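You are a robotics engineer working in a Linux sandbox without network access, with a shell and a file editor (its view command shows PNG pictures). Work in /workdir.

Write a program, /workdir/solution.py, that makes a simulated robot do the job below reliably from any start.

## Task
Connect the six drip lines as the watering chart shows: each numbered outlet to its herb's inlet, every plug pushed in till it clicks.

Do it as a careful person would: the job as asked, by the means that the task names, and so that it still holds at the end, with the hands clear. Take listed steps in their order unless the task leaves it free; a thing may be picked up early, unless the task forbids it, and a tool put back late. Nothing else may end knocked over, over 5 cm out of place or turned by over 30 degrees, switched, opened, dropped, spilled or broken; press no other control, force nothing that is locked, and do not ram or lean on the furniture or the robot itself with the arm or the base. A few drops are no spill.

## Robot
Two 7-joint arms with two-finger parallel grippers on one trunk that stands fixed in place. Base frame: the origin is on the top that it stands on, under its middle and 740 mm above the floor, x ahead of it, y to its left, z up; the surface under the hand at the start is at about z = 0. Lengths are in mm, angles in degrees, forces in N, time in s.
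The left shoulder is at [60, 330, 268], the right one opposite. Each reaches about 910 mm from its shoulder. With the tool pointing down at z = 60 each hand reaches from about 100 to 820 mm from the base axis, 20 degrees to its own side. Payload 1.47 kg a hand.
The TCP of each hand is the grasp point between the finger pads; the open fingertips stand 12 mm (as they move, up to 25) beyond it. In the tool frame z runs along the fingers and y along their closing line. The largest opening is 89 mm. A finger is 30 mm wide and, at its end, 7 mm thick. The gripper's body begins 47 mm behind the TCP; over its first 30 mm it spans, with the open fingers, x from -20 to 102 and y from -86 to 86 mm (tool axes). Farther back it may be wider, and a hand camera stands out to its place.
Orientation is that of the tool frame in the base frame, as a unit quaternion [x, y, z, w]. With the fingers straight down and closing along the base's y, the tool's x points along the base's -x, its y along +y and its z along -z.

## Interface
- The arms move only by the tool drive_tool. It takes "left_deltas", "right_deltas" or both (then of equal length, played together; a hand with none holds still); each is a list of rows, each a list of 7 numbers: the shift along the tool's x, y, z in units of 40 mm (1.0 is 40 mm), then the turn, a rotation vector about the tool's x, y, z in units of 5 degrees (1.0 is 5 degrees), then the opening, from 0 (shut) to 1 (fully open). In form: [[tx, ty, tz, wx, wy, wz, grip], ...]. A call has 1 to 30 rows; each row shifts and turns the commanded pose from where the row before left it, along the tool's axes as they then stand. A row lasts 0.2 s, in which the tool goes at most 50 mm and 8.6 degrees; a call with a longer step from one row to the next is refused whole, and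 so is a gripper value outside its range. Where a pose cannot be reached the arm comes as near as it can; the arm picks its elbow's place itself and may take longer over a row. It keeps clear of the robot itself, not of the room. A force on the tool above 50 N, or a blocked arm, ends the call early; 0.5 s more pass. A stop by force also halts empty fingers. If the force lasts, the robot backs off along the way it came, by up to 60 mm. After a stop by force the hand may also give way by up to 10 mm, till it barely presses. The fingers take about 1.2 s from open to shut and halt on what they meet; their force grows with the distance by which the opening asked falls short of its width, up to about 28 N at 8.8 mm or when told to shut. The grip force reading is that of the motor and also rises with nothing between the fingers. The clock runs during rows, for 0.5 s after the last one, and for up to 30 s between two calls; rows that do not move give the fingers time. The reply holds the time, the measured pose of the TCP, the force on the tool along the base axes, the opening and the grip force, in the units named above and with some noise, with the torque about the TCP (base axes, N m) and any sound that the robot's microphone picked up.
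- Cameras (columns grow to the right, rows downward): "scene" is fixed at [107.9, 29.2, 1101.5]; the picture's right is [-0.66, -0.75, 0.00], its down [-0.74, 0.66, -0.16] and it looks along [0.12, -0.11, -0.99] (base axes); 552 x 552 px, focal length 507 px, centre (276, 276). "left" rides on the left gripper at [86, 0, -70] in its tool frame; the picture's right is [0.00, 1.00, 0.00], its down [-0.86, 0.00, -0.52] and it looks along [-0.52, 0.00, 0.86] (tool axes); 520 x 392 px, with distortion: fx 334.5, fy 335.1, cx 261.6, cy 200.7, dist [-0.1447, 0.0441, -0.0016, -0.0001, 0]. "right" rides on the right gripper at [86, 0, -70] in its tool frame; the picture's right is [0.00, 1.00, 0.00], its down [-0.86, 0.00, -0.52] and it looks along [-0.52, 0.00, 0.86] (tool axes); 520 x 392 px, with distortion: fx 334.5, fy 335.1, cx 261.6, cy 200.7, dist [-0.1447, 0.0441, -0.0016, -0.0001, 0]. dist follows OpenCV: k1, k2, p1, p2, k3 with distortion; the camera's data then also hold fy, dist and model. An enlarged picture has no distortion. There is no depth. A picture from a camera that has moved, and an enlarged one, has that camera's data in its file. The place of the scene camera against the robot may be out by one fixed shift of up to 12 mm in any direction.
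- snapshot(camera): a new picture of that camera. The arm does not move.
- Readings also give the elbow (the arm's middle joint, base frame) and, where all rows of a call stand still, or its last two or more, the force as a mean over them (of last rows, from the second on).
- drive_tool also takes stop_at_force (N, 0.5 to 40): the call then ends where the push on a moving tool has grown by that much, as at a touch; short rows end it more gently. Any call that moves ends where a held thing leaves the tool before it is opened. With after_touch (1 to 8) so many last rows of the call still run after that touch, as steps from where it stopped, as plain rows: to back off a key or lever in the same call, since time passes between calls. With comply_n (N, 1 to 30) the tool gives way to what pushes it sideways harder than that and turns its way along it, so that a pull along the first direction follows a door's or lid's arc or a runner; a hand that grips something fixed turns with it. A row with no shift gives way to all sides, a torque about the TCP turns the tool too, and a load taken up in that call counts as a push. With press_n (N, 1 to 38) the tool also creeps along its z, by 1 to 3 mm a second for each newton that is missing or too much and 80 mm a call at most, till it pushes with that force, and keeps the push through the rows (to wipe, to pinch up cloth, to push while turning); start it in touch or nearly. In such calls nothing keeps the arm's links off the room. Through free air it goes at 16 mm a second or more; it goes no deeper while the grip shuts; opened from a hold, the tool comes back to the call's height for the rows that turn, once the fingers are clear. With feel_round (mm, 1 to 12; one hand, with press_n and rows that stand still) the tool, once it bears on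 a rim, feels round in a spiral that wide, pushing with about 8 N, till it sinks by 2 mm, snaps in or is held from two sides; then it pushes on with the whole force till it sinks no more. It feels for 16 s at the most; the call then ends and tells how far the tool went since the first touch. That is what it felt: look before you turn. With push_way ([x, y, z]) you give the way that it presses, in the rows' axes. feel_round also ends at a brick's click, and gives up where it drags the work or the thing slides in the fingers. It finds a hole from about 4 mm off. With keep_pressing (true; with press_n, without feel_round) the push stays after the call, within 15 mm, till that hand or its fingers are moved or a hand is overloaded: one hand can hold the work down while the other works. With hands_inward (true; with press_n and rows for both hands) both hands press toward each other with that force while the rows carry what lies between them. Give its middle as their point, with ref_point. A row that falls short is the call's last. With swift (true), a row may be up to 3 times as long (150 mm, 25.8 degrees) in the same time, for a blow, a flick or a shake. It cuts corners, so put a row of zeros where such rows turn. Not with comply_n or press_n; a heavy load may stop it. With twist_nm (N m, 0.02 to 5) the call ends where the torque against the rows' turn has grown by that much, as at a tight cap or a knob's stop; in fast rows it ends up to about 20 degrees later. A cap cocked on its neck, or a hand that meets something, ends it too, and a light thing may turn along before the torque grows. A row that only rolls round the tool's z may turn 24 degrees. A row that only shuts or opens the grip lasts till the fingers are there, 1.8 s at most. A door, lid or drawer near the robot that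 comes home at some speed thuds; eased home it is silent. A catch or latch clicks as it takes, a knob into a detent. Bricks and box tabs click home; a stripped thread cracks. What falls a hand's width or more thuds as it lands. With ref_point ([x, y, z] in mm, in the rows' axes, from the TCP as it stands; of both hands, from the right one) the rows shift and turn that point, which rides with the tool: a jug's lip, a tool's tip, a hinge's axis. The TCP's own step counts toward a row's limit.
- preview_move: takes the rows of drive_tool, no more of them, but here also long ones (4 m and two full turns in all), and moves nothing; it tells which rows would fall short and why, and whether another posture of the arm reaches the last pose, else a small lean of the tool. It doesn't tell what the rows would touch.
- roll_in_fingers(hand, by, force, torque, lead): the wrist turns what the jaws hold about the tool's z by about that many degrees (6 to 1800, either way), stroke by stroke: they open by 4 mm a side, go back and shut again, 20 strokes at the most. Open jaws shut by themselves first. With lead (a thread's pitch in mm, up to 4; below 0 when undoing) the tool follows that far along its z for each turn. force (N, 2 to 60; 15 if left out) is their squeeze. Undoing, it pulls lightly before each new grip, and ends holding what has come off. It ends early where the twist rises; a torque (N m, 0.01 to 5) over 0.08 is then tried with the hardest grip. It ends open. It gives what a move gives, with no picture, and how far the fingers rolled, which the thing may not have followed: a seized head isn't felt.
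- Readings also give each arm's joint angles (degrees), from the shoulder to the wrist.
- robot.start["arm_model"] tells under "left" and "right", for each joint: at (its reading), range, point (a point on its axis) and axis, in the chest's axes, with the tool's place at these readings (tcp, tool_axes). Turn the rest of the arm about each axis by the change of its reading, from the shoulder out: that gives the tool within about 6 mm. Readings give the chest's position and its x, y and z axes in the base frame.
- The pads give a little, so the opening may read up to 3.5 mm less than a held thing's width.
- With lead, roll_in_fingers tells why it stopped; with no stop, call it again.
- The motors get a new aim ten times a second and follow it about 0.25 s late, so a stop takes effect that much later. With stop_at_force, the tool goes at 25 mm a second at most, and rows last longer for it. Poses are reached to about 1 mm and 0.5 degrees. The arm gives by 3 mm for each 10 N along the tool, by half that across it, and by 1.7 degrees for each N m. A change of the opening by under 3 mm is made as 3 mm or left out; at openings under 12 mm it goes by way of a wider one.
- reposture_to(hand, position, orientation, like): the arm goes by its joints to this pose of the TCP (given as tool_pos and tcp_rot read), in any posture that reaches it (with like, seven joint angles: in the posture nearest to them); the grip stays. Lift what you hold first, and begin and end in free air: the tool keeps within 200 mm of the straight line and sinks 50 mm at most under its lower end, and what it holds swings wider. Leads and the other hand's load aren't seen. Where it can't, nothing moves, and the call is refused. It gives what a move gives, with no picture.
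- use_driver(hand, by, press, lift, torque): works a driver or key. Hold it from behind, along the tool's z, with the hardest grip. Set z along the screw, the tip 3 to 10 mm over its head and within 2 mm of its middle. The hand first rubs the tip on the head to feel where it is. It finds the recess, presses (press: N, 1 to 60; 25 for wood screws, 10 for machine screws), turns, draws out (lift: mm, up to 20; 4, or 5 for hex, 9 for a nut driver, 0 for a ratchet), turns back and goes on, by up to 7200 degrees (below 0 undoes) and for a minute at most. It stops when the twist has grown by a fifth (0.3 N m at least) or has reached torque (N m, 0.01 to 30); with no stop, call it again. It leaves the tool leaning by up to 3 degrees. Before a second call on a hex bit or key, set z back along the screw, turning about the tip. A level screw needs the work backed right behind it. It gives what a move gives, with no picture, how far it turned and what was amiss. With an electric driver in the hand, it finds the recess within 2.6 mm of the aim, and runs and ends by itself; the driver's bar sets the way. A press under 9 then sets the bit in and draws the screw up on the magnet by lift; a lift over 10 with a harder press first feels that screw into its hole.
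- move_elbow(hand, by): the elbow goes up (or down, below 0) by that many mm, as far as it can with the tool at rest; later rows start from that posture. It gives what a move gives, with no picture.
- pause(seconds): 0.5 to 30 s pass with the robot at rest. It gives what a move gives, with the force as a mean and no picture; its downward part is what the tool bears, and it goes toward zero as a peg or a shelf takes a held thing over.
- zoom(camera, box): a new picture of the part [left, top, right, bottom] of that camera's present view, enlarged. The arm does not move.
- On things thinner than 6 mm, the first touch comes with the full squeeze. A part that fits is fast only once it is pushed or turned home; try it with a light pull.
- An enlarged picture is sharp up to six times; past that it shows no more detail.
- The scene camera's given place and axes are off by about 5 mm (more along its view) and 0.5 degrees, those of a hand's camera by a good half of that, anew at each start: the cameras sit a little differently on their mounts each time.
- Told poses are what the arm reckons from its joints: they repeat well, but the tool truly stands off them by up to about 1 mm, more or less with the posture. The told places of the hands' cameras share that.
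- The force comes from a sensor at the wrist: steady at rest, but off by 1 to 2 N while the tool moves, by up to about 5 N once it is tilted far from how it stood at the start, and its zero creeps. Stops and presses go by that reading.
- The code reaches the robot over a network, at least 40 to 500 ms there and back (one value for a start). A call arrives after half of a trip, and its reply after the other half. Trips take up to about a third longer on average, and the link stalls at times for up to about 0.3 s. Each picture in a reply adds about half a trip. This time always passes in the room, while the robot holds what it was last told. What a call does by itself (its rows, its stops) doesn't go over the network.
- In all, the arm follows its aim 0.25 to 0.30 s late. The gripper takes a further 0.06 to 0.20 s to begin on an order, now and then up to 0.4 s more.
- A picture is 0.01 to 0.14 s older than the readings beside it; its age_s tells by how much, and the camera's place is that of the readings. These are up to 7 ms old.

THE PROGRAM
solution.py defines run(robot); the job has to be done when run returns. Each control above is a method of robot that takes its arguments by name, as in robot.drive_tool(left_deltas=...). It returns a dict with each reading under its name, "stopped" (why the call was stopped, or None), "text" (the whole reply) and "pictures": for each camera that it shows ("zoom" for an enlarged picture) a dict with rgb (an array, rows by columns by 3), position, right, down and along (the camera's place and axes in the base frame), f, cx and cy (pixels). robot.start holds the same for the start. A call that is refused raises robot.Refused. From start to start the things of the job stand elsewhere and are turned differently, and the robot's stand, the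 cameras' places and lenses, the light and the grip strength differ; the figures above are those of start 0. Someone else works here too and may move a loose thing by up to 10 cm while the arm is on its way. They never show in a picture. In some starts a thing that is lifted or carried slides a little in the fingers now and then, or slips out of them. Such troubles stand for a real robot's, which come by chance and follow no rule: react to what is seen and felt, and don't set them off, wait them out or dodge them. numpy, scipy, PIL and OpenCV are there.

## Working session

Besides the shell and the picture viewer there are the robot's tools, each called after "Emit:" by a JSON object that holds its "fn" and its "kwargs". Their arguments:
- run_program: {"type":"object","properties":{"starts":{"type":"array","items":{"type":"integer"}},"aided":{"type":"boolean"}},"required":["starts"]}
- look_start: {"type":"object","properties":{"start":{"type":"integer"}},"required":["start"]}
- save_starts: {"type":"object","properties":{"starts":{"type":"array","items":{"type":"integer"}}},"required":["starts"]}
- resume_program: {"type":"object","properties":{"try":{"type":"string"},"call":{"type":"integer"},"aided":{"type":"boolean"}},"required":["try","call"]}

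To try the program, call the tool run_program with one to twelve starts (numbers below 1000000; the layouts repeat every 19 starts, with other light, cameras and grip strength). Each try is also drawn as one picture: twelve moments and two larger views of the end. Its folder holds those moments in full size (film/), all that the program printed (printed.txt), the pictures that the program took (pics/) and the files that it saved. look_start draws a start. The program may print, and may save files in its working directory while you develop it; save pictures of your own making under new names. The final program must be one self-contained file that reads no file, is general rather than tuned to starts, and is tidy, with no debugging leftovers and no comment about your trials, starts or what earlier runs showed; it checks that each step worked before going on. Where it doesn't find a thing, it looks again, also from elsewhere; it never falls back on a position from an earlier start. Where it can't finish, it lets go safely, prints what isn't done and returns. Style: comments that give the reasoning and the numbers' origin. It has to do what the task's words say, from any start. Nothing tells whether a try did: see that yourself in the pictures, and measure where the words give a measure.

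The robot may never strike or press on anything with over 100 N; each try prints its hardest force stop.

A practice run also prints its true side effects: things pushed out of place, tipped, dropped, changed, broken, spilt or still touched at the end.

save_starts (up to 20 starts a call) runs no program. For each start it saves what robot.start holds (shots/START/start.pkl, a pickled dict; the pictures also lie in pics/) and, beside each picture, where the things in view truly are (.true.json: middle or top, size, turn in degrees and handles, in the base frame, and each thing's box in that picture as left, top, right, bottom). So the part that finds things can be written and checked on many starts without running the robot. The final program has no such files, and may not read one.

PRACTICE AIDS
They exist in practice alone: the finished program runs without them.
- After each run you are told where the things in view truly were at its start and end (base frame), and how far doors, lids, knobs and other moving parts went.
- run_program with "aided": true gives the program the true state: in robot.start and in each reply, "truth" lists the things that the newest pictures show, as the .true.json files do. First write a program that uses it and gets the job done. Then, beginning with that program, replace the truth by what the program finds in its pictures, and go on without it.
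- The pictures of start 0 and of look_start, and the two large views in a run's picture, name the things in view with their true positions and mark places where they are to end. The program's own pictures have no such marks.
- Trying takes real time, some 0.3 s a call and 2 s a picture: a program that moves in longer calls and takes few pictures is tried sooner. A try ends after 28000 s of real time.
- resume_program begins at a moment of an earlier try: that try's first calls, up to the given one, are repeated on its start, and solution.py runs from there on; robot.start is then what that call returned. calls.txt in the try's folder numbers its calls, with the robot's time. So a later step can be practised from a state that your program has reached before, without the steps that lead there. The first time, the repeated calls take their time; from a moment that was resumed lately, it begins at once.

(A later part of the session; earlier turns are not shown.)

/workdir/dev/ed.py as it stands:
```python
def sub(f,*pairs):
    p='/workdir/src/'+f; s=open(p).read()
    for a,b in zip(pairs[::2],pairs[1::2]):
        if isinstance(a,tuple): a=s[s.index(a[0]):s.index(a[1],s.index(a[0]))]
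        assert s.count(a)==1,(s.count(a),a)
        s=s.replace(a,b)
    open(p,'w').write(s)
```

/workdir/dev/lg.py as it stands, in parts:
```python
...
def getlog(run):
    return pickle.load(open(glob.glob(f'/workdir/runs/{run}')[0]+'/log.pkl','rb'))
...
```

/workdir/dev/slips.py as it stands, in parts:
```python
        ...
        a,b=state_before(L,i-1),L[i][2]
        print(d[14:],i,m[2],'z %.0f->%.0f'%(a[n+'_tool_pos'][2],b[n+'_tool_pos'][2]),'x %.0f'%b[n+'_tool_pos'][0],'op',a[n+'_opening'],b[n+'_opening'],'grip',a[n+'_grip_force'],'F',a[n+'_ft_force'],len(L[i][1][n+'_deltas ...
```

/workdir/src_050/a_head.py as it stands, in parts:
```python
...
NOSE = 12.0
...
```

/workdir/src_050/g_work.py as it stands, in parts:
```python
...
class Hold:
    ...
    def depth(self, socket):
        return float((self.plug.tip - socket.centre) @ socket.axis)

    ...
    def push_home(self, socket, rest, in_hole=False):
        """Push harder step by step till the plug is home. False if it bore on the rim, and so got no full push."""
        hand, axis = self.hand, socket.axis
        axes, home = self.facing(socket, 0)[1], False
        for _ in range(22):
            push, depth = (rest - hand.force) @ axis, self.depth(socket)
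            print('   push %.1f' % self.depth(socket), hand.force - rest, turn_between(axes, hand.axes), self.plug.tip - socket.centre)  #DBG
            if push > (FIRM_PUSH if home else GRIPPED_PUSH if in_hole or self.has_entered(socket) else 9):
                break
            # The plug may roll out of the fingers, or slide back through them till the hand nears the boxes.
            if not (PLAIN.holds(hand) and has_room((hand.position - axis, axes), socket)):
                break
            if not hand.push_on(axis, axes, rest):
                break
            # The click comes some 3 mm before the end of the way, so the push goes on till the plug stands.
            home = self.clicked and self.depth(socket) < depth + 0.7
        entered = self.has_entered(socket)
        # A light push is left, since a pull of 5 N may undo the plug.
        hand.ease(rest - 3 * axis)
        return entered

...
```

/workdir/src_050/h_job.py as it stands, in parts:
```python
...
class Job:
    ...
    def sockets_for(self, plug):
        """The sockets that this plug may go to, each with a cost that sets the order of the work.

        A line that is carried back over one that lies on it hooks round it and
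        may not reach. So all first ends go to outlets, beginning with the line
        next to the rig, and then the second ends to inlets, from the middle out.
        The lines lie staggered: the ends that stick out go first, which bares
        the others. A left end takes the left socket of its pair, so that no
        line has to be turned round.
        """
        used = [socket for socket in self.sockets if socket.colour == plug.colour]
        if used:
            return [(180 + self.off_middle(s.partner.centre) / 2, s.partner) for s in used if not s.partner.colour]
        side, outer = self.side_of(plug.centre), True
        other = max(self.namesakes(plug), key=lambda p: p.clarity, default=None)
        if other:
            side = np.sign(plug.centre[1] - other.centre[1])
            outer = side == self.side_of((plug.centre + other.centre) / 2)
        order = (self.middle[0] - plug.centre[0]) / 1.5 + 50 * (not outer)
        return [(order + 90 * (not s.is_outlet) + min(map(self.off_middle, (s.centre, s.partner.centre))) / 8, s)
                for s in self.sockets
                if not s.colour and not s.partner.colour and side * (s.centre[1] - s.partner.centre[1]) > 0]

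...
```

```bash
cd /workdir && cat src/c_motion.py src/a_head.py
```

```text
# ------------------------------------------------------------------ motion

class Link:
    """The robot, its newest readings and what it has heard, shared by both hands."""

    def __init__(self, robot):
        self.robot = robot
        self.state = dict(robot.start)
        self.sounds = ""

    def call(self, control, **arguments):
        try:
            reply = getattr(self.robot, control)(**arguments)
        except self.robot.Refused as refusal:
            raise Setback(f"{control} was refused: {refusal}") from None
        if "left_tool_pos" in reply:
            self.state = reply
        self.sounds += str(reply.get("heard") or "")
        if reply.get('heard'): print('heard', reply['heard'])  #DBG
        return reply


class Hand:
    """One arm with its gripper and camera, driven in base coordinates.

    With the wrist in its usual posture the elbow cannot bend enough for plugs
    near the arm's foot. With the wrist folded under it can, but the reach is
    shorter. So the posture is chosen anew for each plug.
    """

    def __init__(self, link, name):
        self.link, self.name = link, name
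        self.side = 1 if name == "left" else -1
        start = link.robot.start
        self.model = start["arm_model"][name]
        self.chest = np.array(start["chest position"]), np.array(start["chest axes"]).T
        self.foot = at_height(self.chest[0] + self.chest[1] @ self.model["point"][0], 0)
        self.parking = self.pose_at(PARKED[False])
        self.asked = self.opening
        self.mount_error = np.zeros(3)
        # The camera's model in the tool's frame, to aim pictures before they are taken.
        self.camera = self.snapshot()
        position, axes = self.pose
        self.camera.eye = (self.camera.eye - position) @ axes
        self.camera.axes = axes.T @ self.camera.axes

    def reading(self, name):
        return np.array(self.link.state[f"{self.name}_{name}"], float)

    @property
    def position(self):
        return self.reading("tool_pos")

    @property
    def axes(self):
        return Rotation.from_quat(self.reading("tcp_rot")).as_matrix()

    @property
    def pose(self):
        return self.position, self.axes

    @property
    def joints(self):
        return self.reading("joint angles")

    @property
    def opening(self):
        return float(self.reading("opening"))

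    @property
    def is_closed(self):
        return self.asked < max(self.opening - 1, LINE_OPENING)

    @property
    def force(self):
        return self.reading("ft_force")

    @property
    def folded(self):
        return bool(abs(self.joints[4]) > 90 and self.joints[5] < 0)

    @property
    def is_wedged(self):
        """With two joints at their stops, the arm has too few left to go straight."""
        return (np.abs(self.joints[:, None] - self.model["range"]) < 5).sum() >= 2

    def rows(self, way):
        grip = float(np.clip(self.asked / FULL_OPENING, 0, 1))
        return [np.round([*((q - p) @ a / 40), *(turn_between(a, b) / 5), grip], 6).tolist()
                for (p, a), (q, b) in zip(way, way[1:])]

    def drive(self, *poses, step=35.0, turn=8.0, rest=0, **options):
        """Go straight through poses in rows of at most step and turn. True unless stopped."""
        way = [self.pose]
        for pose in poses:
            way += between(way[-1], pose, step, turn)
        rows = self.rows(way + way[-1:] * rest)
        for i in range(0, len(rows), 30):
            if self.link.call("drive_tool", **{f"{self.name}_deltas": rows[i:i + 30]}, **options)["stopped"]:
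                return False
        return True

    def reaches(self, *poses):
        way = [self.pose]
        for pose in poses:
            way += self.sweep(way[-1], pose)
        reply = self.link.call("preview_move", **{f"{self.name}_deltas": self.rows(way)})
        if "fall short" in reply["text"]: print(reply["text"], self.joints)  #DBG
        return "fall short" not in reply["text"]

    def shift(self, by, **options):
        return self.drive((self.position + by, self.axes), **options)

    def is_at(self, pose, slack=1):
        return (np.linalg.norm(pose[0] - self.position) < 4 * slack
                and np.linalg.norm(turn_between(self.axes, pose[1])) < 2 * slack)

    def move(self, *poses, slack=1, **options):
        """Like drive, but the last pose has to be reached; the arm gets a second go at it."""
        if self.drive(*poses, **options) and not self.is_at(poses[-1]):
            self.drive(poses[-1], **options)
        if not self.is_at(poses[-1], slack):
            raise Setback(f"the {self.name} arm " + ("was held up" if self.link.state["stopped"] else "fell short"))

    def set_opening(self, opening):
        self.asked = opening
        return self.drive(rest=1)

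    def push_on(self, way, axes, rest):
        """One more short step of a push. Under load the arm bends sideways too, which this steers against."""
        load = self.force - rest
        return self.drive((self.position + 2.5 * way + (load - load @ way * way) * GIVE, axes), step=2)

    def ease(self, rest):
        """Give way till the hand feels about that force, so that nothing springs as the fingers open."""
        for _ in range(3):
            load = self.force - rest
            if np.linalg.norm(load) < 5:
                break
            self.shift(load * GIVE, step=5)

    def arm_line(self, pose):
        """From the arm's foot to under its wrist."""
        return at_height(pose[0] - WRIST * pose[1][:, 2] - self.foot, 0)

    def twist(self, pose, folded, near=None):
        """The last joint's angle at a pose with the elbow up, counted within half a turn of near.

        With that joint at 0 the camera looks toward the arm's foot, or about away
        from it if the wrist is folded.
        """
        near = MID_TWIST[folded] if near is None else near
        yaw = yaw_of(pose[1][:, 1]) - 90 - yaw_of(self.arm_line(pose))
        return near + wrap(self.side * yaw + (20 if folded else -180) - near)

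    def turning(self, start, goal, folded, twist=None):
        """The change of yaw from start to goal, taken the way round that keeps the last joint off its stop."""
        return (wrap(yaw_of(self.arm_line(goal)) - yaw_of(self.arm_line(start)))
                + self.side * (self.twist(goal, folded) - self.twist(start, folded, twist)))

    def sweep(self, start, goal, twist=None):
        """Poses that lead from start to goal, less than half a turn apart."""
        angle = self.turning(start, goal, self.folded, twist)
        parts = int(abs(angle) // 150) + 1
        return [(start[0] + (goal[0] - start[0]) * t, about_z(angle * t) @ start[1])
                for t in np.arange(1, parts) / parts] + [goal]

    def effort(self, start, goal, folded):
        """A cost for carrying something from start to goal in one posture; infinite if it is out of reach."""
        spans = [np.linalg.norm(self.arm_line(pose)) for pose in (start, goal)]
        twists = [self.twist(pose, folded) for pose in (start, goal)]
        near, far = REACH[folded]
        if not all(near < span < (far if abs(twist) < 170 else 400) for span, twist in zip(spans, twists)):
            return np.inf
        # The other arm stands in the way from about 200 mm beyond the middle, and round its foot.
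        if self.side * start[0][1] < -200 or np.linalg.norm(start[0] - self.foot * [1, -1, 1]) < 220:
            return np.inf
        # Looking at the start takes some more twist, and the hand must keep off the arm's own foot.
        outline = start[0] + HAND_CORNERS @ start[1].T - self.foot
        if abs(twists[0] - MID_TWIST[folded]) > 162 or np.linalg.norm(outline[:, :2], axis=1).min() < 72:
            return np.inf
        return abs(self.turning(start, goal, folded)) / 90 + spans[0] / 60 + spans[1] / 200 + folded

    def travel(self, goal):
        """Bring the empty hand about to a pose, by way of the free lane between the arms' feet and the rig."""
        if self.is_at(goal):
            return
        here, axes = self.pose
        height = max(LANE_HEIGHT, min(here[2], goal[0][2]))
        enter, leave = (np.array([self.foot[0] + LANE, here[1] + t * (goal[0][1] - here[1]), height])
                        for t in (0.15, 0.85))
        self.move((at_height(here, max(here[2], 100)), axes), (enter, axes),
                  *self.sweep((enter, axes), (leave, goal[1]), self.joints[6]), goal, step=45.0, slack=6)

    def pose_at(self, joints):
        position, axes = np.array(self.model["tcp"]), np.array(self.model["tool_axes"]).T
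        for i in reversed(range(7)):
            turn = Rotation.from_rotvec(unit(self.model["axis"][i]) * (joints[i] - self.model["at"][i]), True)
            position = turn.apply(position - self.model["point"][i]) + self.model["point"][i]
            axes = turn.as_matrix() @ axes
        return self.chest[0] + self.chest[1] @ position, self.chest[1] @ axes

    def hop(self, joints):
        """Go to a posture by joints, in stages so short that the hand cannot stray on its way."""
        stages = int(np.abs(joints - self.joints).max() // 50) + 1
        for stage in np.linspace(self.joints, joints, stages + 1)[1:]:
            position, axes = self.pose_at(stage)
            # The robot's search for a way is a matter of chance, so a refusal is not final.
            for _ in range(5):
                with contextlib.suppress(Setback):
                    self.link.call("reposture_to", hand=self.name, position=position.tolist(), like=stage.tolist(),
                                   orientation=Rotation.from_matrix(axes).as_quat().tolist())
                    break
            print('   hop', self.name, stage.round(), self.joints.round(), self.position.round(), _)  #DBG
            if not self.is_at((position, axes), 2):
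                raise Setback(f"the {self.name} arm did not change its posture")

    def climb(self):
        """Bring the TCP straight to the parking place with the least turn of the joints, however the hand leans."""
        low, high = (np.array(self.model["range"]) + [12, -12]).T      # postures at a stop are refused
        for position in np.linspace(self.position, self.parking[0], 5)[1:]:
            now = np.clip(self.joints, low, high)
            self.hop(least_squares(lambda joints: np.r_[self.pose_at(joints)[0] - position, joints - now],
                                   now, bounds=(low, high)).x)

    def settle(self, folded):
        """Take a known posture if the wrist has to be turned over or the elbow has wandered off.

        This is done high above the mat, where the swinging hand meets nothing.
        """
        if self.is_wedged:
            self.climb()
        elif folded == self.folded and abs(self.joints[2]) < 90 and self.reading("elbow")[2] > 420:
            return
        else:
            print('settle', self.name, folded, self.joints, self.reading('elbow'))  #DBG
            self.travel(self.parking)
        if abs(self.joints[2]) > 90:
            # The shoulder has turned over. With the upper arm upright its first and third
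            # joint are in line, and can be unwound against each other with the hand at rest.
            upright = PARKED[self.folded] * [1, 0, 1, 0, 1, 1, 1] + [0, 0, 0, 85, 0, 0, 0]
            wound = np.array([1, 0, -1, 0, 0, 0, 0])
            self.hop(upright + wound * ((self.joints - upright) @ wound) / 2)
            self.hop(upright)
        self.hop(PARKED[self.folded])
        if folded != self.folded:
            self.hop(HALF_FOLDED)
            self.hop(PARKED[folded])

    def pose_for_eye(self, eye, axes):
        """The tool pose that puts the camera at eye."""
        return np.asarray(eye, float) - axes @ self.camera.eye, axes

    def snapshot(self):
        picture = self.link.call("snapshot", camera=self.name)["pictures"][self.name]
        return View(picture, self.axes @ self.mount_error)

    def zoom(self, points, around=0.0):
        """An enlarged picture of the points and of so many mm around them."""
        local = (np.reshape(points, (-1, 3)) - self.position) @ self.axes - self.mount_error
        size = self.camera.size
        uv = np.clip(self.camera.project(local), 0, size)
        rim = around * self.camera.focal / np.linalg.norm(local - self.camera.eye, axis=1).min()
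        low, high = np.maximum(uv.min(0) - rim, 0), np.minimum(uv.max(0) + rim, size)
        span = size * np.clip(((high - low) / size).max(), 1 / 6, 1)
        corner = np.clip((low + high - span) / 2, 0, size - span)
        box = [int(round(v)) for v in (*corner, *(corner + span))]
        picture = self.link.call("zoom", camera=self.name, box=box)["pictures"]["zoom"]
        return View(picture, self.axes @ self.mount_error)


"""Connect six drip lines, each from a numbered outlet to the inlet that the watering chart names.

1. Survey. The hand cameras find the twelve brass sockets. The chart's digits and
   words are matched with the labels above the sockets, which pairs them.
2. Choose. Before each step the mat is looked over anew, since the lines drag each
   other about and someone may have moved one. The two plugs of a line are told by
   their colour; any line may serve any pair. A plug that the fingers cannot get at,
   or that is in the way, is first shifted or pulled to a free place.
3. Connect. A plug is taken by its body and held before its socket, where one picture
   shows both. It is pushed in till it clicks, let go, and seen to sit flush. If it
   does not, the fingers press it home from behind.
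4. Check. All plugs are looked at again at the end, and whenever one is heard to pop out.

Lengths are in mm, angles in degrees and forces in N, in the base frame unless said otherwise.
"""
import contextlib
import itertools
from dataclasses import dataclass, replace

import cv2
import numpy as np
from scipy import ndimage
from scipy.optimize import least_squares, linear_sum_assignment
from scipy.spatial.transform import Rotation

UP = np.array([0.0, 0.0, 1.0])

# The gripper (data sheet, and its outline as the hand camera sees it; tool axes).
FULL_OPENING = 88.8
FINGER_REACH = 25.0        # from the TCP to the tips when nearly shut
HEEL = np.array([14.4, 0.0, FINGER_REACH])         # the tips' corner on the camera's side
HAND_CORNERS = np.array([  # what stands out when nearly shut: tips, knuckles, camera, a box in front
    [x, y * side, z] for side in (1, -1) for x, y, z in
    ((-15, 17, 25), (15, 17, 25), (-20, 62, -50), (20, 62, -50), (110, 25, -60), (-55, 15, -77))])
FINGER_EDGES = np.array([  # of one open finger: pad's far side, pad's end, tip, back
    [[-14.4, 44.4, 7.0], [-14.4, 44.4, -16.0]],
    [[-10.0, 44.4, 10.7], [11.0, 44.4, 10.7]],
    [[13.2, 47.5, 12.6], [13.2, 51.5, 12.6]],
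    [[13.2, 53.4, 9.0], [13.2, 53.4, -2.0]]])

# The arms (from their joint model). The keys tell whether the wrist is folded under.
WRIST = 247.0              # from the TCP back to the wrist
REACH = {False: (208, 715), True: (120, 555)}      # of the wrist from the arm's foot, hand low
# The middle of the last joint's working range. The outer inlets need it past its stop at -175
# degrees; within 400 mm of its foot the arm makes up for that by swinging its elbow.
MID_TWIST = {False: -48, True: 0}
PARKED = {False: np.array([17, -54, -20, 138, -16, 94, -86]), True: np.array([46, -30, -40, 120, 161, -83, 102])}
HALF_FOLDED = np.array([25, -50, -25, 135, 75, 0, 0])      # wrist straight, hand about level
LANE, LANE_HEIGHT = 240.0, 200.0                   # hands travel so far before the feet and so high

# A plug, measured in close pictures: a hexagonal body, a nose before it, a boot behind.
BODY_HALF = 13.0
BODY_RADIUS = 8.08         # to a corner; 14 mm across the flats
NOSE = 12.0
BOOT, BOOT_RADIUS = 10.0, 4.5
LINE_RADIUS = 3.0
HUES = {"red": 357, "orange": 18, "yellow": 49, "green": 132, "blue": 222}
COLOURS = (*HUES, "white")

# A socket: a dark hole with a thin white rim, inside a brass ring (radii).
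RIM, RING_INNER, RING_OUTER = 3.6, 5.7, 8.2

# How a plug is held. The hand leans back, or the box on its front would meet the plants before
# the plug is home. It leans no more than that, since the fingers' heels stand on the mat and
# their pads must still reach below the body's widest edge. The body stands 8 mm proud of them.
TILT = 7.0
PLAY = 4.8                                         # by so much the fingers open wider than the body
MAT = 2.0                                          # the mat's thickness
LYING = MAT + 7.0                                  # height of a lying plug's axis
CARRY = 62.0                                       # and of a carried one: above the seated plugs
LINE_OPENING = 13.0
TANGLE = 180.0             # up to so far to each side of the outlets, the lines that are plugged in lie in loops
OVERHANG = 50.0            # and so far out from the face they hang in the air, above whatever lies there

# Plugging in.
STAGING = 70.0             # so far short of its seat a held plug can be turned freely
STAND_OFF = 14.0           # from here the camera sees the whole ring above the nose
MOUTH, CATCH = 2.8, 8.1    # how deep the nose seems to be when it bears on the socket's rim, and on the catch
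CLICKED, FLUSH = 4.5, 1.3  # the widest gap between body and face of a plug past the catch, and of one that is home
FIRM_PUSH = 18.0           # about what the catch takes
GRIPPED_PUSH = 26.0        # from here on a plug slides back through the fingers
HARDEST_PUSH = 36.0        # plugs take up to about 35 N, and the arm stops at 50
GIVE = np.array([0.5, 0.2, 0.2])                   # mm per N that the arm yields, along the base's axes


class Setback(Exception):
    """A step did not work. The job looks again and tries another way."""
```

```bash
cd /workdir && cat dev/calls.py; grep -n -A45 "STEP t=100[0-9]\|STEP t=99[0-9]" runs/050_start168/printed.txt | cut -c1-220 | head -80
```

```text
exec(open('/workdir/dev/lg.py').read())
L=getlog(sys.argv[1]); a,b=int(sys.argv[2]),int(sys.argv[3])
for i in range(a,min(b+1,len(L))):
    n,k,r=L[i]
    h='left' if 'left_deltas' in k else 'right' if 'right_deltas' in k else k.get('hand')
    if h and h+'_tool_pos' in r:
        R=Rotation.from_quat(r[h+'_tcp_rot']).as_matrix()
        print(i,n[:5],h,len(k.get(h+'_deltas',[])),'t%.1f'%r['time'],np.array(r[h+'_tool_pos']),'yaw %.0f'%wrap(yaw_of(R[:,1])-90),np.round(r[h+'_joint angles']).astype(int),'F',np.array(r[h+'_ft_force']),'op',r[h+'_opening'],r.get('heard',''),(r['stopped'] or '')[:110])
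    else: print(i,n,str(r.get('refused',''))[:200], r.get('text','')[:200] if n=='preview_move' else '')
389:[557] STEP t=995 connect orange [324. 165.   9.] ('inlet 1 from the left', 'left', False) 0 7.0
390-[560] close [322.3 163.6  10. ] yaw 100.1 pitch 0.6 roll -0.4 clarity 3.52 true [ 0.8 -0.6 -1. ] tilt 90
391-[563] pick [322.1 163.9   8.9] yaw 99.9 pitch 0.8 roll -0.2 clarity 3.63 lean 0 [  9.4  -7.1  27.5 154.6  -2.7  37.  -40.9] true [ 1.1 -0.9  0.1] tilt 90
392-[565]    down [0.  0.3 0.6] [0.1 0.5 1. ] True
393-[567] shut 16.1 [-0.2  1.4  5.9] 29.3 None
394-[568] aloft 16.1 17.9
395-[569] squeezed 16.1 18.3
396-[572] ring [-3.1  0.9  1.7] clarity 2.07 [  24.9  -12.3  -28.2  163.   -14.    21.7 -170.9]
397-[572] in hand [-2.1  0.3  0.1] tip [-2.1  0.3 -0.1] yaw -0.1 pitch -0.4 roll -0.8 clarity 2.28 opening 16.1 true [ 0.1  0.3 -0.1] tilt 89
398-[574] entered 3.2 [ 3.2  0.  -0.5] [-2.1 -0.7 -0.5] False
399-[574]    push 3.2 [-2.3 -0.4 -0.2] [ 0.1  0.2 -0.2] [ 3.2  0.  -0.5]
400-[575]    push 4.4 [-4.9 -0.2  0.6] [-0.3  0.5  0.1] [ 4.4  0.  -1.3]
401-[576]    push 5.1 [-7.7  0.1  1.3] [-0.   0.2  0.1] [ 5.1 -0.1 -1.6]
402-[577]    push 7.1 [-8.9  0.3  1.4] [-0. -0.  0.] [ 7.1  0.2 -1.7]
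403-[578]    push 8.2 [-13.    0.    3.9] [-0. -0.  0.] [ 8.2  0.1 -1.5]
404-[579]    push 8.6 [-16.1   0.2   3.4] [-0.   0.4  0. ] [ 8.6  0.  -1.9]
405-[580]    push 9.2 [-19.    0.2   2.8] [ 0.2  0.5 -0.1] [ 9.2  0.  -2.4]
406-[581]    push 10.4 [-21.6   0.    2.4] [ 0.1  0.3 -0.1] [10.4  0.1 -2.7]
407-[582]    push 11.7 [-22.9  -1.1   2. ] [0.1 0.3 0.2] [11.7  0.2 -3.2]
408-[583]    push 14.0 [-23.3   0.    0.5] [-0.2 -0.   0.1] [14.   0.3 -3.1]
409-[584]    push 16.0 [-23.4  -0.1   0.4] [-0.2 -0.   0.1] [16.   0.2 -3.2]
410-[585] heard snap
411-[585]    push 20.5 [-21.1   2.5  -2.3] [ 0.3 -1.1 -0.4] [20.5  0.3 -2.5]
412-[586] clicked True True depth 21.1 [21.1  0.1 -1.7] [-1.4  0.1 -0.2]
413-[589] seated? inlet 1 from the left orange [ 2.5 -0.9 -1.4] clarity 3.09 gap -1.4 0.5 edge 2.1
414-[592] loose 1 o(305,-53|-127 0.53 6)
415-[596] loose -1 w(331,-323|-96 0.88 0)
416-[596] STEP t=1056 connect white [ 331. -323.    9.] ('inlet 6 from the left', 'right', False) 0 7.0
417-[598] close [ 332.6 -321.6    9.1] yaw -96.2 pitch 0.7 roll -0.4 clarity 4.35 
418-[601] pick [ 332.9 -322.     8.6] yaw -96.4 pitch 0.9 roll 0.1 clarity 3.86 lean 0 [ 18.8 -17.2 -12.6 165.6 -18.8  34.2 -61.1] 
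419-[603]    down [-0.1  0.2  0.9] [ 0.8 -0.2 -0.5] True
420-[605] shut 16.1 [-1.1  1.5  4.9] 28.9 None
421-[606] aloft 16.1 18.7
422-[607] squeezed 16.1 17.9
423-[610] ring [ 0.   0.5 -0.6] clarity 2.12 [  51.7  -30.7  -81.4  155.6  -52.8   34.3 -163.6]
424-[610] in hand [-0.3  0.1 -0.4] tip [-0.3 -0.1 -0.4] yaw -0.5 pitch 0.0 roll 0.6 clarity 2.90 opening 16.1 
425-[612] entered 3.1 [ 3.1  0.3 -0.4] [-1.8  0.3 -1.8] False
426-[612]    push 3.1 [-2.8  0.1 -0.8] [-0.3  0.2 -0.1] [ 3.1  0.3 -0.4]
427-[613]    push 4.7 [-3.7 -0.3 -1.1] [0.  0.1 0. ] [ 4.7  0.1 -0.9]
428-[614]    push 7.4 [-4.6  0.3 -0.5] [-0.1  0.1  0. ] [ 7.4  0.3 -0.7]
429-[615]    push 8.6 [-7.7  1.1  1.3] [0.1 0.1 0. ] [ 8.6  0.1 -0.9]
430-[616]    push 10.6 [-9.2 -0.2  1.7] [0.2 0.2 0.1] [10.6 -0.1 -1. ]
431-[617] heard snap
432-[617]    push 13.1 [-10.1  -0.4   1.7] [-0.1  0.1  0.3] [13.1  0.  -1. ]
433-[618]    push 13.3 [-14.2  -1.3   2.2] [-0.3  0.2 -0.1] [13.3  0.  -1.1]
434-[619]    push 13.7 [-22.   -0.9   6.5] [ 0.1  0.4 -0.2] [13.7  0.  -1.6]
```

```bash
cd /workdir && cat runs/050_start*/printed.txt runs/044_start*/printed.txt | grep "clicked" | awk '{printf "%s %s %d\n",$3,$4,$6}' | sort | uniq -c | sort -k2,2 -k4,4n; grep -h -B8 "clicked.*depth \(1[7-9]\|2[0-9]\)" runs/050_start*/printed.txt | cut -c1-110 | head -120
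```

```text
     10 False depth 0
      1 False True 12
      1 False True 13
      3 False True 17
      1 False True 19
      4 False True 21
    138 True depth 0
     14 True True 12
     35 True True 13
     40 True True 14
     16 True True 15
      3 True True 16
      2 True True 17
      5 True True 18
      5 True True 19
      4 True True 20
      6 True True 21
      3 True True 22
      3 True True 23
[54]    push 12.5 [-9.3  1.4  0.8] [ 0.1  0.1 -0.2] [12.5  0.5 -0.5]
[55]    push 13.8 [-11.9   0.9   1.6] [0.1 0.1 0.1] [13.8  0.2 -0.3]
[56]    push 13.8 [-15.9   1.3   1.6] [-0.2  0.3  0.1] [13.8  0.4 -0.5]
[57]    push 14.0 [-17.6   1.8   1.8] [-0.2  0.2  0.2] [14.   0.3 -0.8]
[58]    push 15.0 [-21.2   2.7   2.2] [0.  0.3 0.1] [15.   0.4 -1. ]
[59]    push 16.4 [-21.8   1.4   1. ] [ 0.   0.1 -0. ] [16.5  0.5 -1.2]
[60]    push 18.2 [-22.3   0.5   1. ] [0.  0.1 0.1] [18.2  0.4 -1.2]
[61]    push 20.2 [-23.    1.1   0.3] [-0.1  0.2  0.1] [20.2  0.4 -1.6]
[64] clicked True True depth 20.5 [20.5  0.6 -1.2] [-4.7 -3.  -3.7]
--
[480]    push 9.1 [-8.7 -0.4  1.8] [0.3 0.  0.2] [ 9.1 -0.4 -0.9]
[481]    push 10.9 [-9.3 -1.1  2.1] [-0.3  0.2 -0. ] [10.9 -0.3 -0.9]
[482] heard snap
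[482]    push 13.0 [-9.4  0.2  1.1] [ 0.1  0.2 -0.1] [13.  -0.4 -0.8]
[483]    push 13.3 [-14.4  -1.2   3.8] [0.2 0.5 0.2] [13.3 -0.3 -0.8]
[484]    push 13.5 [-17.7  -0.6   4. ] [-0.1  0.2 -0. ] [13.5 -0.  -1. ]
[485]    push 14.4 [-20.3  -1.    2.6] [-0.1  0.4 -0. ] [14.4 -0.  -1.8]
[486]    push 17.2 [-19.7  -1.6   0.2] [-0.2 -0.2  0.5] [17.2 -0.  -2.2]
[489] clicked True True depth 17.2 [17.2  0.  -1.5] [-3.4  0.7 -5.5]
--
[520]    push 10.7 [-16.6   0.6   2.9] [-0.2  0.4  0.3] [10.7 -0.1 -1.8]
[521]    push 11.5 [-18.8   0.6   1.9] [-0.1  0.6 -0.3] [11.5  0.3 -2.6]
[522]    push 12.5 [-20.5   0.4   0.8] [0.3 0.  0.1] [12.5 -0.  -2.7]
[523]    push 14.8 [-21.   -0.1   1.2] [0.3 0.  0.1] [14.8  0.1 -2.8]
[524] heard snap
[524]    push 18.7 [-15.3  -0.9  -4.1] [-0.3  0.   0.2] [18.7  0.  -2.5]
[525]    push 19.7 [-21.2   0.3   1.9] [-0.2  0.  -0.1] [19.7  0.  -2.6]
[526]    push 22.7 [-21.4   0.3   1.3] [-0.1 -0.1  0.1] [22.7  0.1 -2.7]
[529] clicked True True depth 23.0 [23.   0.  -1.2] [ 0.8  2.4 -6.5]
--
[607]    push 9.0 [-11.4  -2.    2.2] [ 0.3  0.1 -0.3] [ 9.  -0.1 -1.8]
[608]    push 9.9 [-15.2  -0.9   3. ] [-0.1  0.6  0. ] [ 9.9  0.3 -2.7]
[609]    push 10.6 [-18.2   0.    2.1] [-0.3  0.1  0.2] [10.6  0.1 -2.6]
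[610]    push 10.9 [-20.9  -2.2   1.5] [-0.2  0.5  0.1] [10.9  0.  -2.9]
[611]    push 12.8 [-21.4  -0.2   1.4] [-0.   0.1 -0.1] [12.8  0.1 -3.2]
[612] heard snap
[612]    push 17.0 [-17.6  -1.2  -2.1] [-0.  -0.1  0.1] [17.  -0.1 -3. ]
[613]    push 18.6 [-22.2  -0.1   2.2] [-0.  -0.1 -0.1] [18.6 -0.1 -3.1]
[616] clicked True True depth 18.9 [18.9 -0.  -1.9] [-4.7  2.5 -4.4]
--
[285] heard snap
[285]    push 13.7 [-14.2  -1.3   1. ] [ 0.1  0.3 -0.2] [13.7 -0.3 -0.5]
[286]    push 14.0 [-17.5  -1.8   0.2] [-0.2  0.3  0.2] [14.  -0.4 -0.9]
[287]    push 14.9 [-20.1  -1.2   0.3] [0.1 0.5 0.1] [14.9 -0.6 -1. ]
[288]    push 17.4 [-20.6  -1.4   0.6] [ 0.1 -0.2 -0.3] [17.4 -0.1 -1.2]
[289]    push 19.2 [-20.9  -1.2  -0.3] [0.1 0.  0.1] [19.2 -0.5 -1.2]
[290]    push 21.2 [-20.4   0.2  -0.7] [-0.2 -0.1  0.1] [21.2 -0.4 -1.5]
[291]    push 22.8 [-22.8  -0.6  -0.6] [-0.   0.2 -0. ] [22.8 -0.3 -1.3]
[293] clicked True True depth 22.6 [22.6 -0.4 -0.9] [-4.2  3.1 -3.5]
--
[408]    push 8.7 [-9.2  0.9  1.9] [-0.   0.5  0.1] [ 8.7 -0.3 -3.7]
[409]    push 9.2 [-14.4   0.9   4.1] [0.2 0.4 0. ] [ 9.2 -0.3 -3.6]
[410]    push 9.3 [-18.3   1.3   3.2] [-0.1  0.2 -0. ] [ 9.3 -0.2 -3.5]
[411]    push 9.7 [-19.8   1.4   1.9] [-0.   0.1 -0. ] [ 9.7 -0.5 -3.2]
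[412]    push 13.8 [-18.4   0.1   2.3] [-0.  -0.1  0.1] [13.8  0.1 -2.6]
[413]    push 15.1 [-21.    1.4   2.6] [-0.   0.2  0.2] [15.1 -0.  -2.8]
[414] heard snap
[414]    push 22.6 [-13.2   1.3   3. ] [ 0.5 -0.8  0.2] [22.6 -0.4 -0.1]
[416] clicked True True depth 22.6 [22.6 -0.3  0.1] [-3.6  0.6 -2.1]
--
[472]    push 8.1 [-12.1   0.1   3.1] [0.1 0.4 0.1] [ 8.1  0.1 -1.2]
[473]    push 8.6 [-15.5  -0.9   2.6] [-0.1  0.1 -0.1] [ 8.6  0.1 -1.5]
[474]    push 9.6 [-17.3  -0.7   1.9] [0.1 0.2 0.1] [ 9.6  0.2 -1.9]
[475]    push 10.8 [-19.4  -1.1   0.9] [0.1 0.5 0.2] [10.8  0.2 -2.7]
[476]    push 13.2 [-19.3  -1.9  -0.4] [-0.6 -0.1 -0. ] [13.2  0.1 -2.5]
[477] heard snap
[477]    push 17.3 [-16.    0.6  -1.3] [ 0.3  0.1 -0.4] [17.3  0.1 -2.6]
[478]    push 18.4 [-19.8  -0.8   0.4] [-0.1 -0.   0.4] [18.4  0.  -2.4]
[481] clicked True True depth 18.5 [18.5  0.1 -1.7] [-4.3  1.9 -3.9]
--
[604]    push 6.5 [-8.1  0.5  0.8] [ 0.5 -0.1  0.1] [ 6.5 -0.1 -0.8]
[605]    push 7.5 [-12.6  -0.7   1.9] [-0.2  0.2 -0.1] [ 7.5 -0.1 -0.8]
[606]    push 8.1 [-15.6  -0.8   2.8] [-0.2  0.4 -0.1] [ 8.1 -0.3 -1.2]
[607]    push 8.6 [-17.8   0.1   1.2] [0.4 0.3 0.1] [ 8.6 -0.6 -2.2]
[608]    push 10.8 [-19.9  -1.2   0.3] [-0.3  0.1  0.1] [10.8 -0.1 -2.7]
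[609]    push 12.6 [-20.3  -1.1  -0.7] [ 0.2  0.4 -0. ] [12.6 -0.5 -2.9]
[610]    push 15.1 [-20.7  -1.   -0.5] [ 0.1 -0.1 -0. ] [15.1 -0.1 -2.4]
[611]    push 17.3 [-20.9   1.   -0.3] [ 0.  -0.1 -0.1] [17.3 -0.2 -2.8]
[614] clicked False True depth 17.5 [17.5 -0.4 -1. ] [-5.2  0.5 -3.4]
--
[167]    push 8.0 [-6.4  1.5  0.7] [0.1 0.  0. ] [ 8.   0.5 -0.9]
[168]    push 8.4 [-9.2  2.7  2. ] [-0.   0.1  0.1] [ 8.4  0.6 -0.8]
[169]    push 8.7 [-12.4   1.9   1.4] [-0.1  0.2  0.1] [ 8.7  0.5 -0.5]
[170]    push 9.1 [-14.8   2.    2. ] [-0.1  0.3  0.2] [ 9.1  0.5 -0.5]
[171]    push 9.8 [-18.7   4.1   3.5] [0.1 0.2 0.3] [ 9.8  0.5 -0.9]
[172]    push 10.1 [-20.4   3.3   2.6] [0.2 0.2 0. ] [10.1  0.5 -0.9]
[173]    push 11.7 [-22.3   2.    2.1] [-0.3  0.1 -0. ] [11.7  0.3 -0.2]
[174]    push 21.3 [-13.1   0.8   6.5] [ 0.5 -0.5 -0.1] [21.3  0.1  5.9]
[175] clicked False True depth 21.3 [21.3  0.6  6.6] [-5.6 -2.1  1.6]
--
[54] heard snap
[54]    push 13.3 [-9.6 -0.1  0.7] [-0.2 -0.  -0. ] [13.3 -0.2 -0.7]
[55]    push 13.7 [-13.1  -0.4   2.3] [-0.2 -0.  -0. ] [13.7 -0.2 -0.7]
[56]    push 13.8 [-17.4   0.5   1.8] [ 0.4  0.5 -0.2] [13.8 -0.  -1.1]
[57]    push 14.8 [-20.2   0.5   2.9] [0.3 0.5 0.1] [14.8  0.1 -1.4]
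[58]    push 16.5 [-20.5   0.4   1.9] [0.  0.1 0.2] [16.5 -0.2 -1.3]
[59]    push 18.8 [-21.    1.9  -0.1] [ 0.1 -0.2 -0. ] [18.8 -0.1 -1.7]
[60]    push 21.3 [-20.9   0.4   1.2] [-0.4  0.2 -0. ] [21.3 -0.2 -1.7]
[62] clicked True True depth 21.4 [21.4 -0.3 -1.2] [-4.8 -0.4 -3.8]
--
[287]    push 8.5 [-12.7  -0.8   1.7] [-0.2  0.  -0.3] [ 8.5 -0.2 -0.8]
[288]    push 9.1 [-15.7   0.5   1.5] [ 0.2  0.3 -0.2] [ 9.1 -0.2 -1.2]
[289]    push 10.0 [-19.3   0.4   1.2] [-0.3  0.6 -0. ] [10.  -0.4 -1.7]
[290]    push 11.7 [-20.2   0.5  -0.2] [0.2 0.1 0.1] [11.7 -0.3 -2. ]
[291]    push 13.6 [-20.8  -0.1   0.1] [0.1 0.  0.2] [13.6 -0.3 -2.2]
[292]    push 17.0 [-17.7  -0.6  -2.6] [0.1 0.  0.3] [17.   0.  -1.8]
[293] heard snap
[293]    push 19.1 [-19.6  -0.6   0.1] [-0.1 -0.2 -0. ] [19.1 -0.3 -1.9]
[295] clicked True True depth 19.3 [19.3 -0.2 -1.4] [-4.3 -1.6 -3.1]
--
[367]    push 8.1 [-9.6  1.   2.1] [-0.2 -0.   0.1] [ 8.1 -0.1 -0.9]
[368]    push 8.5 [-12.    0.2   2.7] [-0.2  0.1  0.2] [ 8.5 -0.2 -1. ]
[369]    push 9.3 [-15.8   0.6   2.6] [ 0.1  0.2 -0. ] [ 9.3 -0.  -1. ]
[370]    push 12.3 [-15.5   0.6   2.4] [0.1 0.2 0.1] [12.3 -0.2 -1. ]
[371] heard snap
[371]    push 13.4 [-15.7  -0.8   0.1] [-0.2  0.2  0.1] [13.4 -0.1 -0.9]
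[372]    push 14.3 [-20.1   0.9   2.5] [-0.2  0.1  0.1] [14.3 -0.2 -0.7]
[373]    push 20.1 [-14.6   1.7   4.4] [ 0.5 -0.2 -0.2] [20.1  0.1  2.4]
[374] clicked True True depth 20.4 [20.4  0.5  3.3] [-4.1 -1.7 -0.6]
--
```

```bash
cd /workdir && grep -E "STEP|Trying|Looking|Stopped|done|All six|Error|pop|touched|lodged|thud" runs/050_start160/printed.txt | cut -c1-170; cat runs/050_start*/printed.txt | grep -A1 aloft | grep -v "^--" | paste - - | awk '{print $3, $7}' | sort | uniq -c | sort -k2,2n | head -50
```

```text
[32] STEP t=56 shift white [371. 283.   9.] ('outlet 4 from the left', 'left', False) -90 12
[53] STEP t=99 connect white [332. 357.   9.] ('outlet 4 from the left', 'left', False) 0 7.0
[92] lodged? [-4.   0.9 -2.2]
[116] lodged? [-1.2  1.6 -0.7]
[131] Trying again: the white plug sits badly in the fingers.
[138] STEP t=245 connect white [ 343. -127.    9.] ('outlet 3 from the left', 'right', False) 0 7.0
[165] Trying again: the fingers find no room at the white plug.
[174] STEP t=302 shift white [ 343. -127.    9.] ('outlet 3 from the left', 'right', False) 90 12
[202] STEP t=357 connect orange [338. 218.   9.] ('outlet 4 from the left', 'left', False) 0 7.0
[230] Trying again: the fingers find no room at the orange plug.
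[239] STEP t=413 shift orange [349. 217.   9.] ('outlet 4 from the left', 'left', False) 180 7.0
[269] STEP t=471 connect orange [299. 277.   9.] ('outlet 4 from the left', 'left', False) 0 7.0
[307] STEP t=548 connect white [254. 177.   9.] ('outlet 2 from the left', 'left', False) 0 7.0
[330] Trying again: the white plug sits badly in the fingers.
[337] STEP t=616 connect yellow [ 273. -402.    9.] ('outlet 3 from the left', 'right', False) 0 7.0
[377] STEP t=693 connect white [259. 172.   9.] ('outlet 2 from the left', 'left', True) 0 7.0
[390] Trying again: the left arm cannot take the white plug where it has to go.
[404] STEP t=749 connect white [ 349. -286.    9.] ('outlet 5 from the left', 'right', False) 0 7.0
[447] touched [ 3.8 -0.2  0. ] [-0.4  0.3 -0.1] True
[473] STEP t=861 connect green [327. 296.   9.] ('outlet 2 from the left', 'left', False) 0 7.0
[510] STEP t=933 connect red [ 219. -415.    9.] ('outlet 1 from the left', 'right', True) 0 7.0
[564] STEP t=1038 shift blue [241. 282.   9.] ('outlet 6 from the left', 'left', True) 180 7.0
[600] STEP t=1105 connect blue [274. 313.   9.] ('outlet 6 from the left', 'left', False) 0 7.0
[640] STEP t=1185 connect green [ 298. -315.    9.] ('inlet 4 from the left', 'right', False) 0 7.0
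[675] STEP t=1242 connect white [219. 161.   9.] ('inlet 3 from the left', 'left', False) 0 7.0
[720] STEP t=1314 connect blue [ 253. -296.    9.] ('inlet 5 from the left', 'right', True) 0 7.0
[769] STEP t=1395 connect red [202. 196.   9.] ('inlet 2 from the left', 'left', False) 0 7.0
[806] STEP t=1456 connect yellow [283. 212.   9.] ('inlet 1 from the left', 'left', False) 0 7.0
[844] STEP t=1518 pull orange [ 344. -336.    9.] ('inlet 6 from the left', None, False) 0 7.0
[860] STEP t=1553 connect orange [ 298. -370.    9.] ('inlet 6 from the left', 'right', False) 0 7.0
[892] lodged? [-3.   4.8  0.5]
[897] touched [ 4.3 -0.4  0.2] [-0.6 -0.2 -0.1] True
[915] touched [ 4.2 -0.4 -0.6] [-0.9 -0.6 -0.2] True
[945] All six lines are connected as the chart shows.
      2 13.5 13.5
      1 13.6 13.6
      2 13.7 13.7
      6 13.9 13.9
      3 14.0 14.0
      2 14.1 14.1
      1 14.3 14.3
      1 14.9 14.9
      1 15.1 15.1
      1 15.2 14.9
      7 15.5 15.5
      7 15.6 15.6
      9 15.9 15.9
     50 16.0 16.0
     53 16.1 16.1
```

```bash
cd /workdir && cat runs/050_start*/printed.txt | grep -A1 aloft | grep -v "^--" | paste - - | awk '{printf "%d %d\n", $4, $8}' | sort | uniq -c | sort -k2,2n | tr '\n' ';'
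cat > /tmp/e.py <<'EOF'
exec(open('/workdir/dev/ed.py').read())
sub('g_work.py', '''            # The click comes some 3 mm before the end of the way, so the push goes on till the plug stands.
            home = self.clicked and self.depth(socket) < depth + 0.7
''', '''            # The click comes some 3 mm before the end of the way, so the push goes on till the plug
            # stands, or the fingers have slid half of their way along it toward the face.
            home = self.clicked and not depth + 0.7 < self.depth(socket) < NOSE + 4
''')
sub('h_job.py', '''        next to the rig, and then the second ends to inlets, from the middle out.
''', '''        next to the rig, and then the second ends to inlets. Both fill from the
        middle out, so that a line passes over the outer sockets while they are empty.
''')
EOF
python3 /tmp/e.py; sed -n '/def sockets_for/,/^    def arms_for/p' src/h_job.py; cat dev/final.sh
```

```text
      1 14 27;      1 14 28;      1 15 28;      2 15 15;      2 15 16;      5 15 27;      3 16 15;      3 16 17;     10 16 27;     12 16 28;     13 16 16;      8 17 16;     11 17 18;     43 17 17;     11 18 17;     19 18 18;      1 19 18;    def sockets_for(self, plug):
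        """The sockets that this plug may go to, each with a cost that sets the order of the work.

        A line that is carried back over one that lies on it hooks round it and
        may not reach. So all first ends go to outlets, beginning with the line
        next to the rig, and then the second ends to inlets. Both fill from the
        middle out, so that a line passes over the outer sockets while they are empty.
        The lines lie staggered: the ends that stick out go first, which bares
        the others. A left end takes the left socket of its pair, so that no
        line has to be turned round.
        """
        used = [socket for socket in self.sockets if socket.colour == plug.colour]
        if used:
            return [(180 + self.off_middle(s.partner.centre) / 2, s.partner) for s in used if not s.partner.colour]
        side, outer = self.side_of(plug.centre), True
        other = max(self.namesakes(plug), key=lambda p: p.clarity, default=None)
        if other:
            side = np.sign(plug.centre[1] - other.centre[1])
            outer = side == self.side_of((plug.centre + other.centre) / 2)
        order = (self.middle[0] - plug.centre[0]) / 1.5 + 50 * (not outer)
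        return [(order + 90 * (not s.is_outlet) + min(map(self.off_middle, (s.centre, s.partner.centre))) / 8, s)
                for s in self.sockets
                if not s.colour and not s.partner.colour and side * (s.centre[1] - s.partner.centre[1]) > 0]

    def arms_for(self, start, goal, margin=4):
cd /workdir && cat src/*.py | grep -v '#DBG$' > solution.py && python3 -c "
import ast,re
s=open('/workdir/solution.py').read(); ast.parse(s)
print(len(s.split('\n')),'lines; longest',max(map(len,s.split('\n'))), 'prints',len(re.findall(r'print\(',s)), re.findall(r'DBG|TRUE|PLANS|MAXFAIL|truth|open\(',s))"
```

```bash
cd /workdir && cat > /tmp/g.py <<'EOF'
exec(open('/workdir/dev/lg.py').read())
L=getlog(sys.argv[1]); a,b=int(sys.argv[2]),int(sys.argv[3])
for i in range(a,min(b+1,len(L))):
    n,k,r=L[i]
    h='left' if 'left_deltas' in k else 'right' if 'right_deltas' in k else k.get('hand')
    if h and h+'_tool_pos' in r and n=='drive_tool':
        print(i,h,len(k[h+'_deltas']),'asked %.1f'%(k[h+'_deltas'][-1][6]*88.8),'t%.1f'%r['time'],'op',r[h+'_opening'],'grip',r[h+'_grip_force'],'F',r[h+'_ft_force'], r['text'][:200].replace('\n',' | ') if len(sys.argv)>4 else '')
EOF
python3 /tmp/g.py 050_start168 565 588; python3 /tmp/g.py 050_start168 567 570 1; for d in runs/050_start*; do echo $d $(grep squeezed $d/printed.txt | awk '{printf "%d ", $4}'); done; ls -d runs/044_*
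```

```text
565 left 9 asked 21.0 t1010.9 op 20.5 grip 0.0 F [0.1, 0.5, 1.0] 
566 left 1 asked 21.0 t1011.8 op 20.5 grip 0.1 F [-0.6, 3.8, 6.4] 
567 left 1 asked 11.5 t1013.3 op 16.1 grip 17.5 F [-0.2, 1.4, 5.9] 
568 left 5 asked 11.5 t1014.9 op 16.1 grip 17.9 F [0.3, 0.1, -0.7] 
569 left 1 asked 0.0 t1015.8 op 16.1 grip 18.3 F [0.2, 0.2, -0.6] 
570 left 20 asked 0.0 t1023.9 op 16.1 grip 18.1 F [0.3, -0.6, -0.4] 
571 left 4 asked 0.0 t1025.4 op 16.1 grip 17.9 F [0.2, -0.3, -0.3] 
573 left 1 asked 0.0 t1026.7 op 16.1 grip 17.6 F [0.0, -0.6, -0.2] 
574 left 6 asked 0.0 t1028.6 op 16.1 grip 17.7 F [-2.1, -0.7, -0.5] 
575 left 2 asked 0.0 t1029.6 op 16.1 grip 17.8 F [-4.7, -0.5, 0.3] 
576 left 2 asked 0.0 t1030.7 op 16.1 grip 17.3 F [-7.5, -0.2, 1.0] 
577 left 2 asked 0.0 t1031.8 op 16.1 grip 17.8 F [-8.7, 0.0, 1.1] 
578 left 2 asked 0.0 t1032.9 op 16.1 grip 17.4 F [-12.8, -0.3, 3.6] 
579 left 2 asked 0.0 t1033.9 op 16.1 grip 18.1 F [-15.9, -0.1, 3.1] 
580 left 2 asked 0.0 t1035.0 op 16.1 grip 17.4 F [-18.8, -0.1, 2.5] 
581 left 2 asked 0.0 t1036.1 op 16.1 grip 17.4 F [-21.4, -0.3, 2.1] 
582 left 2 asked 0.0 t1037.2 op 16.1 grip 16.9 F [-22.7, -1.4, 1.7] 
583 left 2 asked 0.0 t1038.2 op 16.1 grip 17.2 F [-23.1, -0.3, 0.2] 
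584 left 2 asked 0.0 t1039.3 op 16.1 grip 17.3 F [-23.2, -0.4, 0.1] 
585 left 2 asked 0.0 t1040.4 op 15.5 grip 17.8 F [-20.9, 2.2, -2.6] 
586 left 2 asked 0.0 t1041.1 op 16.1 grip 17.2 F [-1.2, -0.2, -0.5] 
587 left 1 asked 21.0 t1042.2 op 20.8 grip 0.0 F [-0.5, 0.1, -0.3] 
588 left 4 asked 21.0 t1043.7 op 20.8 grip 0.1 F [0.6, 0.1, -0.1] 
567 left 1 asked 11.5 t1013.3 op 16.1 grip 17.5 F [-0.2, 1.4, 5.9] time: 1013.3 | left_tool_pos: [324.7, 150.0, 29.3] | left_tcp_rot: [0.764, -0.641, -0.052, -0.044] | left_ft_force: [-0.2, 1.4, 5.9] | left_mean force: [-0.47, 2.62, 6.16] | left_wrist_torque: [-0.01, 0.08, 0.0
568 left 5 asked 11.5 t1014.9 op 16.1 grip 17.9 F [0.3, 0.1, -0.7] time: 1014.9 | left_tool_pos: [324.0, 150.7, 80.7] | left_tcp_rot: [0.764, -0.641, -0.053, -0.043] | left_ft_force: [0.3, 0.1, -0.7] | left_wrist_torque: [-0.01, 0.04, 0.01] | left_opening: 16.1 | left_grip_force
569 left 1 asked 0.0 t1015.8 op 16.1 grip 18.3 F [0.2, 0.2, -0.6] time: 1015.8 | left_tool_pos: [324.2, 150.6, 80.5] | left_tcp_rot: [0.764, -0.642, -0.053, -0.043] | left_ft_force: [0.2, 0.2, -0.6] | left_mean force: [0.24, 0.09, -0.7] | left_wrist_torque: [-0.01, 0.04, 0.01
570 left 20 asked 0.0 t1023.9 op 16.1 grip 18.1 F [0.3, -0.6, -0.4] time: 1023.9 | left_tool_pos: [344.4, 328.8, 81.5] | left_tcp_rot: [0.002, 0.998, 0.0, 0.064] | left_ft_force: [0.3, -0.6, -0.4] | left_wrist_torque: [-0.04, 0.02, 0.04] | left_opening: 16.1 | left_grip_force: 18
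runs/050_start131 18 18 17 16 28 18 17 27 27 16 16 18
runs/050_start138 16 16 16 15 15 15 18 16 16 15 16 15
runs/050_start141 17 16 18 17 18 17 16 28 18 17 17 17
runs/050_start151 18 18 17 17 16 17 17 17 28 27 17 17
runs/050_start152 17 27 18 17 16 17 17 17 17 16 18 17
runs/050_start153 28 17 17 16 18 18 17 27 18 27 17 16
runs/050_start154 18 28 17 17 18 28 17 27 27 18 17 27
runs/050_start157 17 17 16 17 17 17 16 17 16 17 17 17
runs/050_start159 18 17 17 28 18 17 18 17 27 28 27 17
runs/050_start160 28 28 28 18 17 27 18 17 27 28 16 17 18 17
runs/050_start164 18 16 17 18 17 18 16 27 28 16 17 17
runs/050_start168 17 17 18 28 18 17 18 27 27 17 18 17
runs/044_start120
runs/044_start129
runs/044_start131
runs/044_start138
runs/044_start141
runs/044_start151
runs/044_start152
runs/044_start153
runs/044_start154
runs/044_start157
runs/044_start164
runs/044_start168
```

```bash
cd /workdir && cat runs/050_start*/printed.txt | grep squeezed | awk '{printf "%s %s\n", $3, ($4>22?"hi":"lo")}' | sort | uniq -c; cat > /tmp/g2.py <<'EOF'
exec(open('/workdir/dev/lg.py').read())
for run in sys.argv[1:]:
    L=getlog(run); out=[]
    for i,(n,k,r) in enumerate(L):
        h='left' if 'left_deltas' in k else 'right' if 'right_deltas' in k else None
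        if h and n=='drive_tool' and 'snap' in str(r.get('heard')):
            out.append('%s%.1f/%d'%(h[0],r[h+'_opening'],r[h+'_grip_force']))
    print(run,' '.join(out))
EOF
python3 /tmp/g2.py 044_start131 044_start138 044_start141 044_start168 050_start131 050_start138 050_start141 050_start168
```

```text
      2 13.5 lo
      1 13.6 lo
      1 13.7 hi
      1 13.7 lo
      3 13.9 hi
      3 13.9 lo
      1 14.0 hi
      2 14.0 lo
      1 14.1 hi
      1 14.1 lo
      1 14.3 hi
      2 14.9 hi
      1 15.1 hi
      3 15.5 hi
      4 15.5 lo
      3 15.6 hi
      4 15.6 lo
      1 15.9 hi
      8 15.9 lo
      3 16.0 hi
     47 16.0 lo
     10 16.1 hi
     43 16.1 lo
044_start131 l16.1/28 l16.1/27 r16.1/27 r16.1/27 l16.1/25 r16.1/24 r16.1/24 l14.1/28 r16.1/27 l16.1/28 r9.2/0 l16.1/28
044_start138 l16.0/25 r16.0/22 r16.0/25 r16.0/24 l15.6/25 l16.0/24 r14.1/23 l16.0/24 l16.0/25 r14.1/24 l15.6/25 r16.0/25
044_start141 l15.6/27 l16.0/28 r15.6/28 r16.0/27 r15.6/28 l15.6/28 r16.0/27 l16.0/27 r15.6/25 l16.0/27 l16.0/27 r14.0/27
044_start168 l16.1/27 l16.1/27 r16.1/27 l16.1/28 r16.1/28 r16.1/28 l13.9/27 r15.5/28 r16.1/27 l14.3/28 r16.1/28 l15.5/28
050_start131 l16.1/17 r16.1/18 l16.1/16 r16.1/28 r16.1/27 l16.1/18 r16.1/18 l14.3/27 r15.6/27 l13.6/17 r16.1/17 l16.1/17
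050_start138 l16.0/15 r16.0/16 r16.0/17 r16.0/16 l16.0/16 l16.0/15 r16.0/19 l16.0/16 l16.0/17 r15.6/15 r16.0/16 l16.0/15
050_start141 l16.0/17 r16.0/16 l14.0/27 r16.0/18 l16.0/18 r16.0/17 r16.0/16 l14.0/27 r14.0/27 l16.0/17 l14.0/17 r9.2/0
050_start168 l16.1/18 r16.1/17 r16.1/18 l16.1/28 l16.1/17 r16.1/18 l16.1/18 r14.3/28 r15.5/27 l16.1/17 l15.5/17 r16.1/18
```

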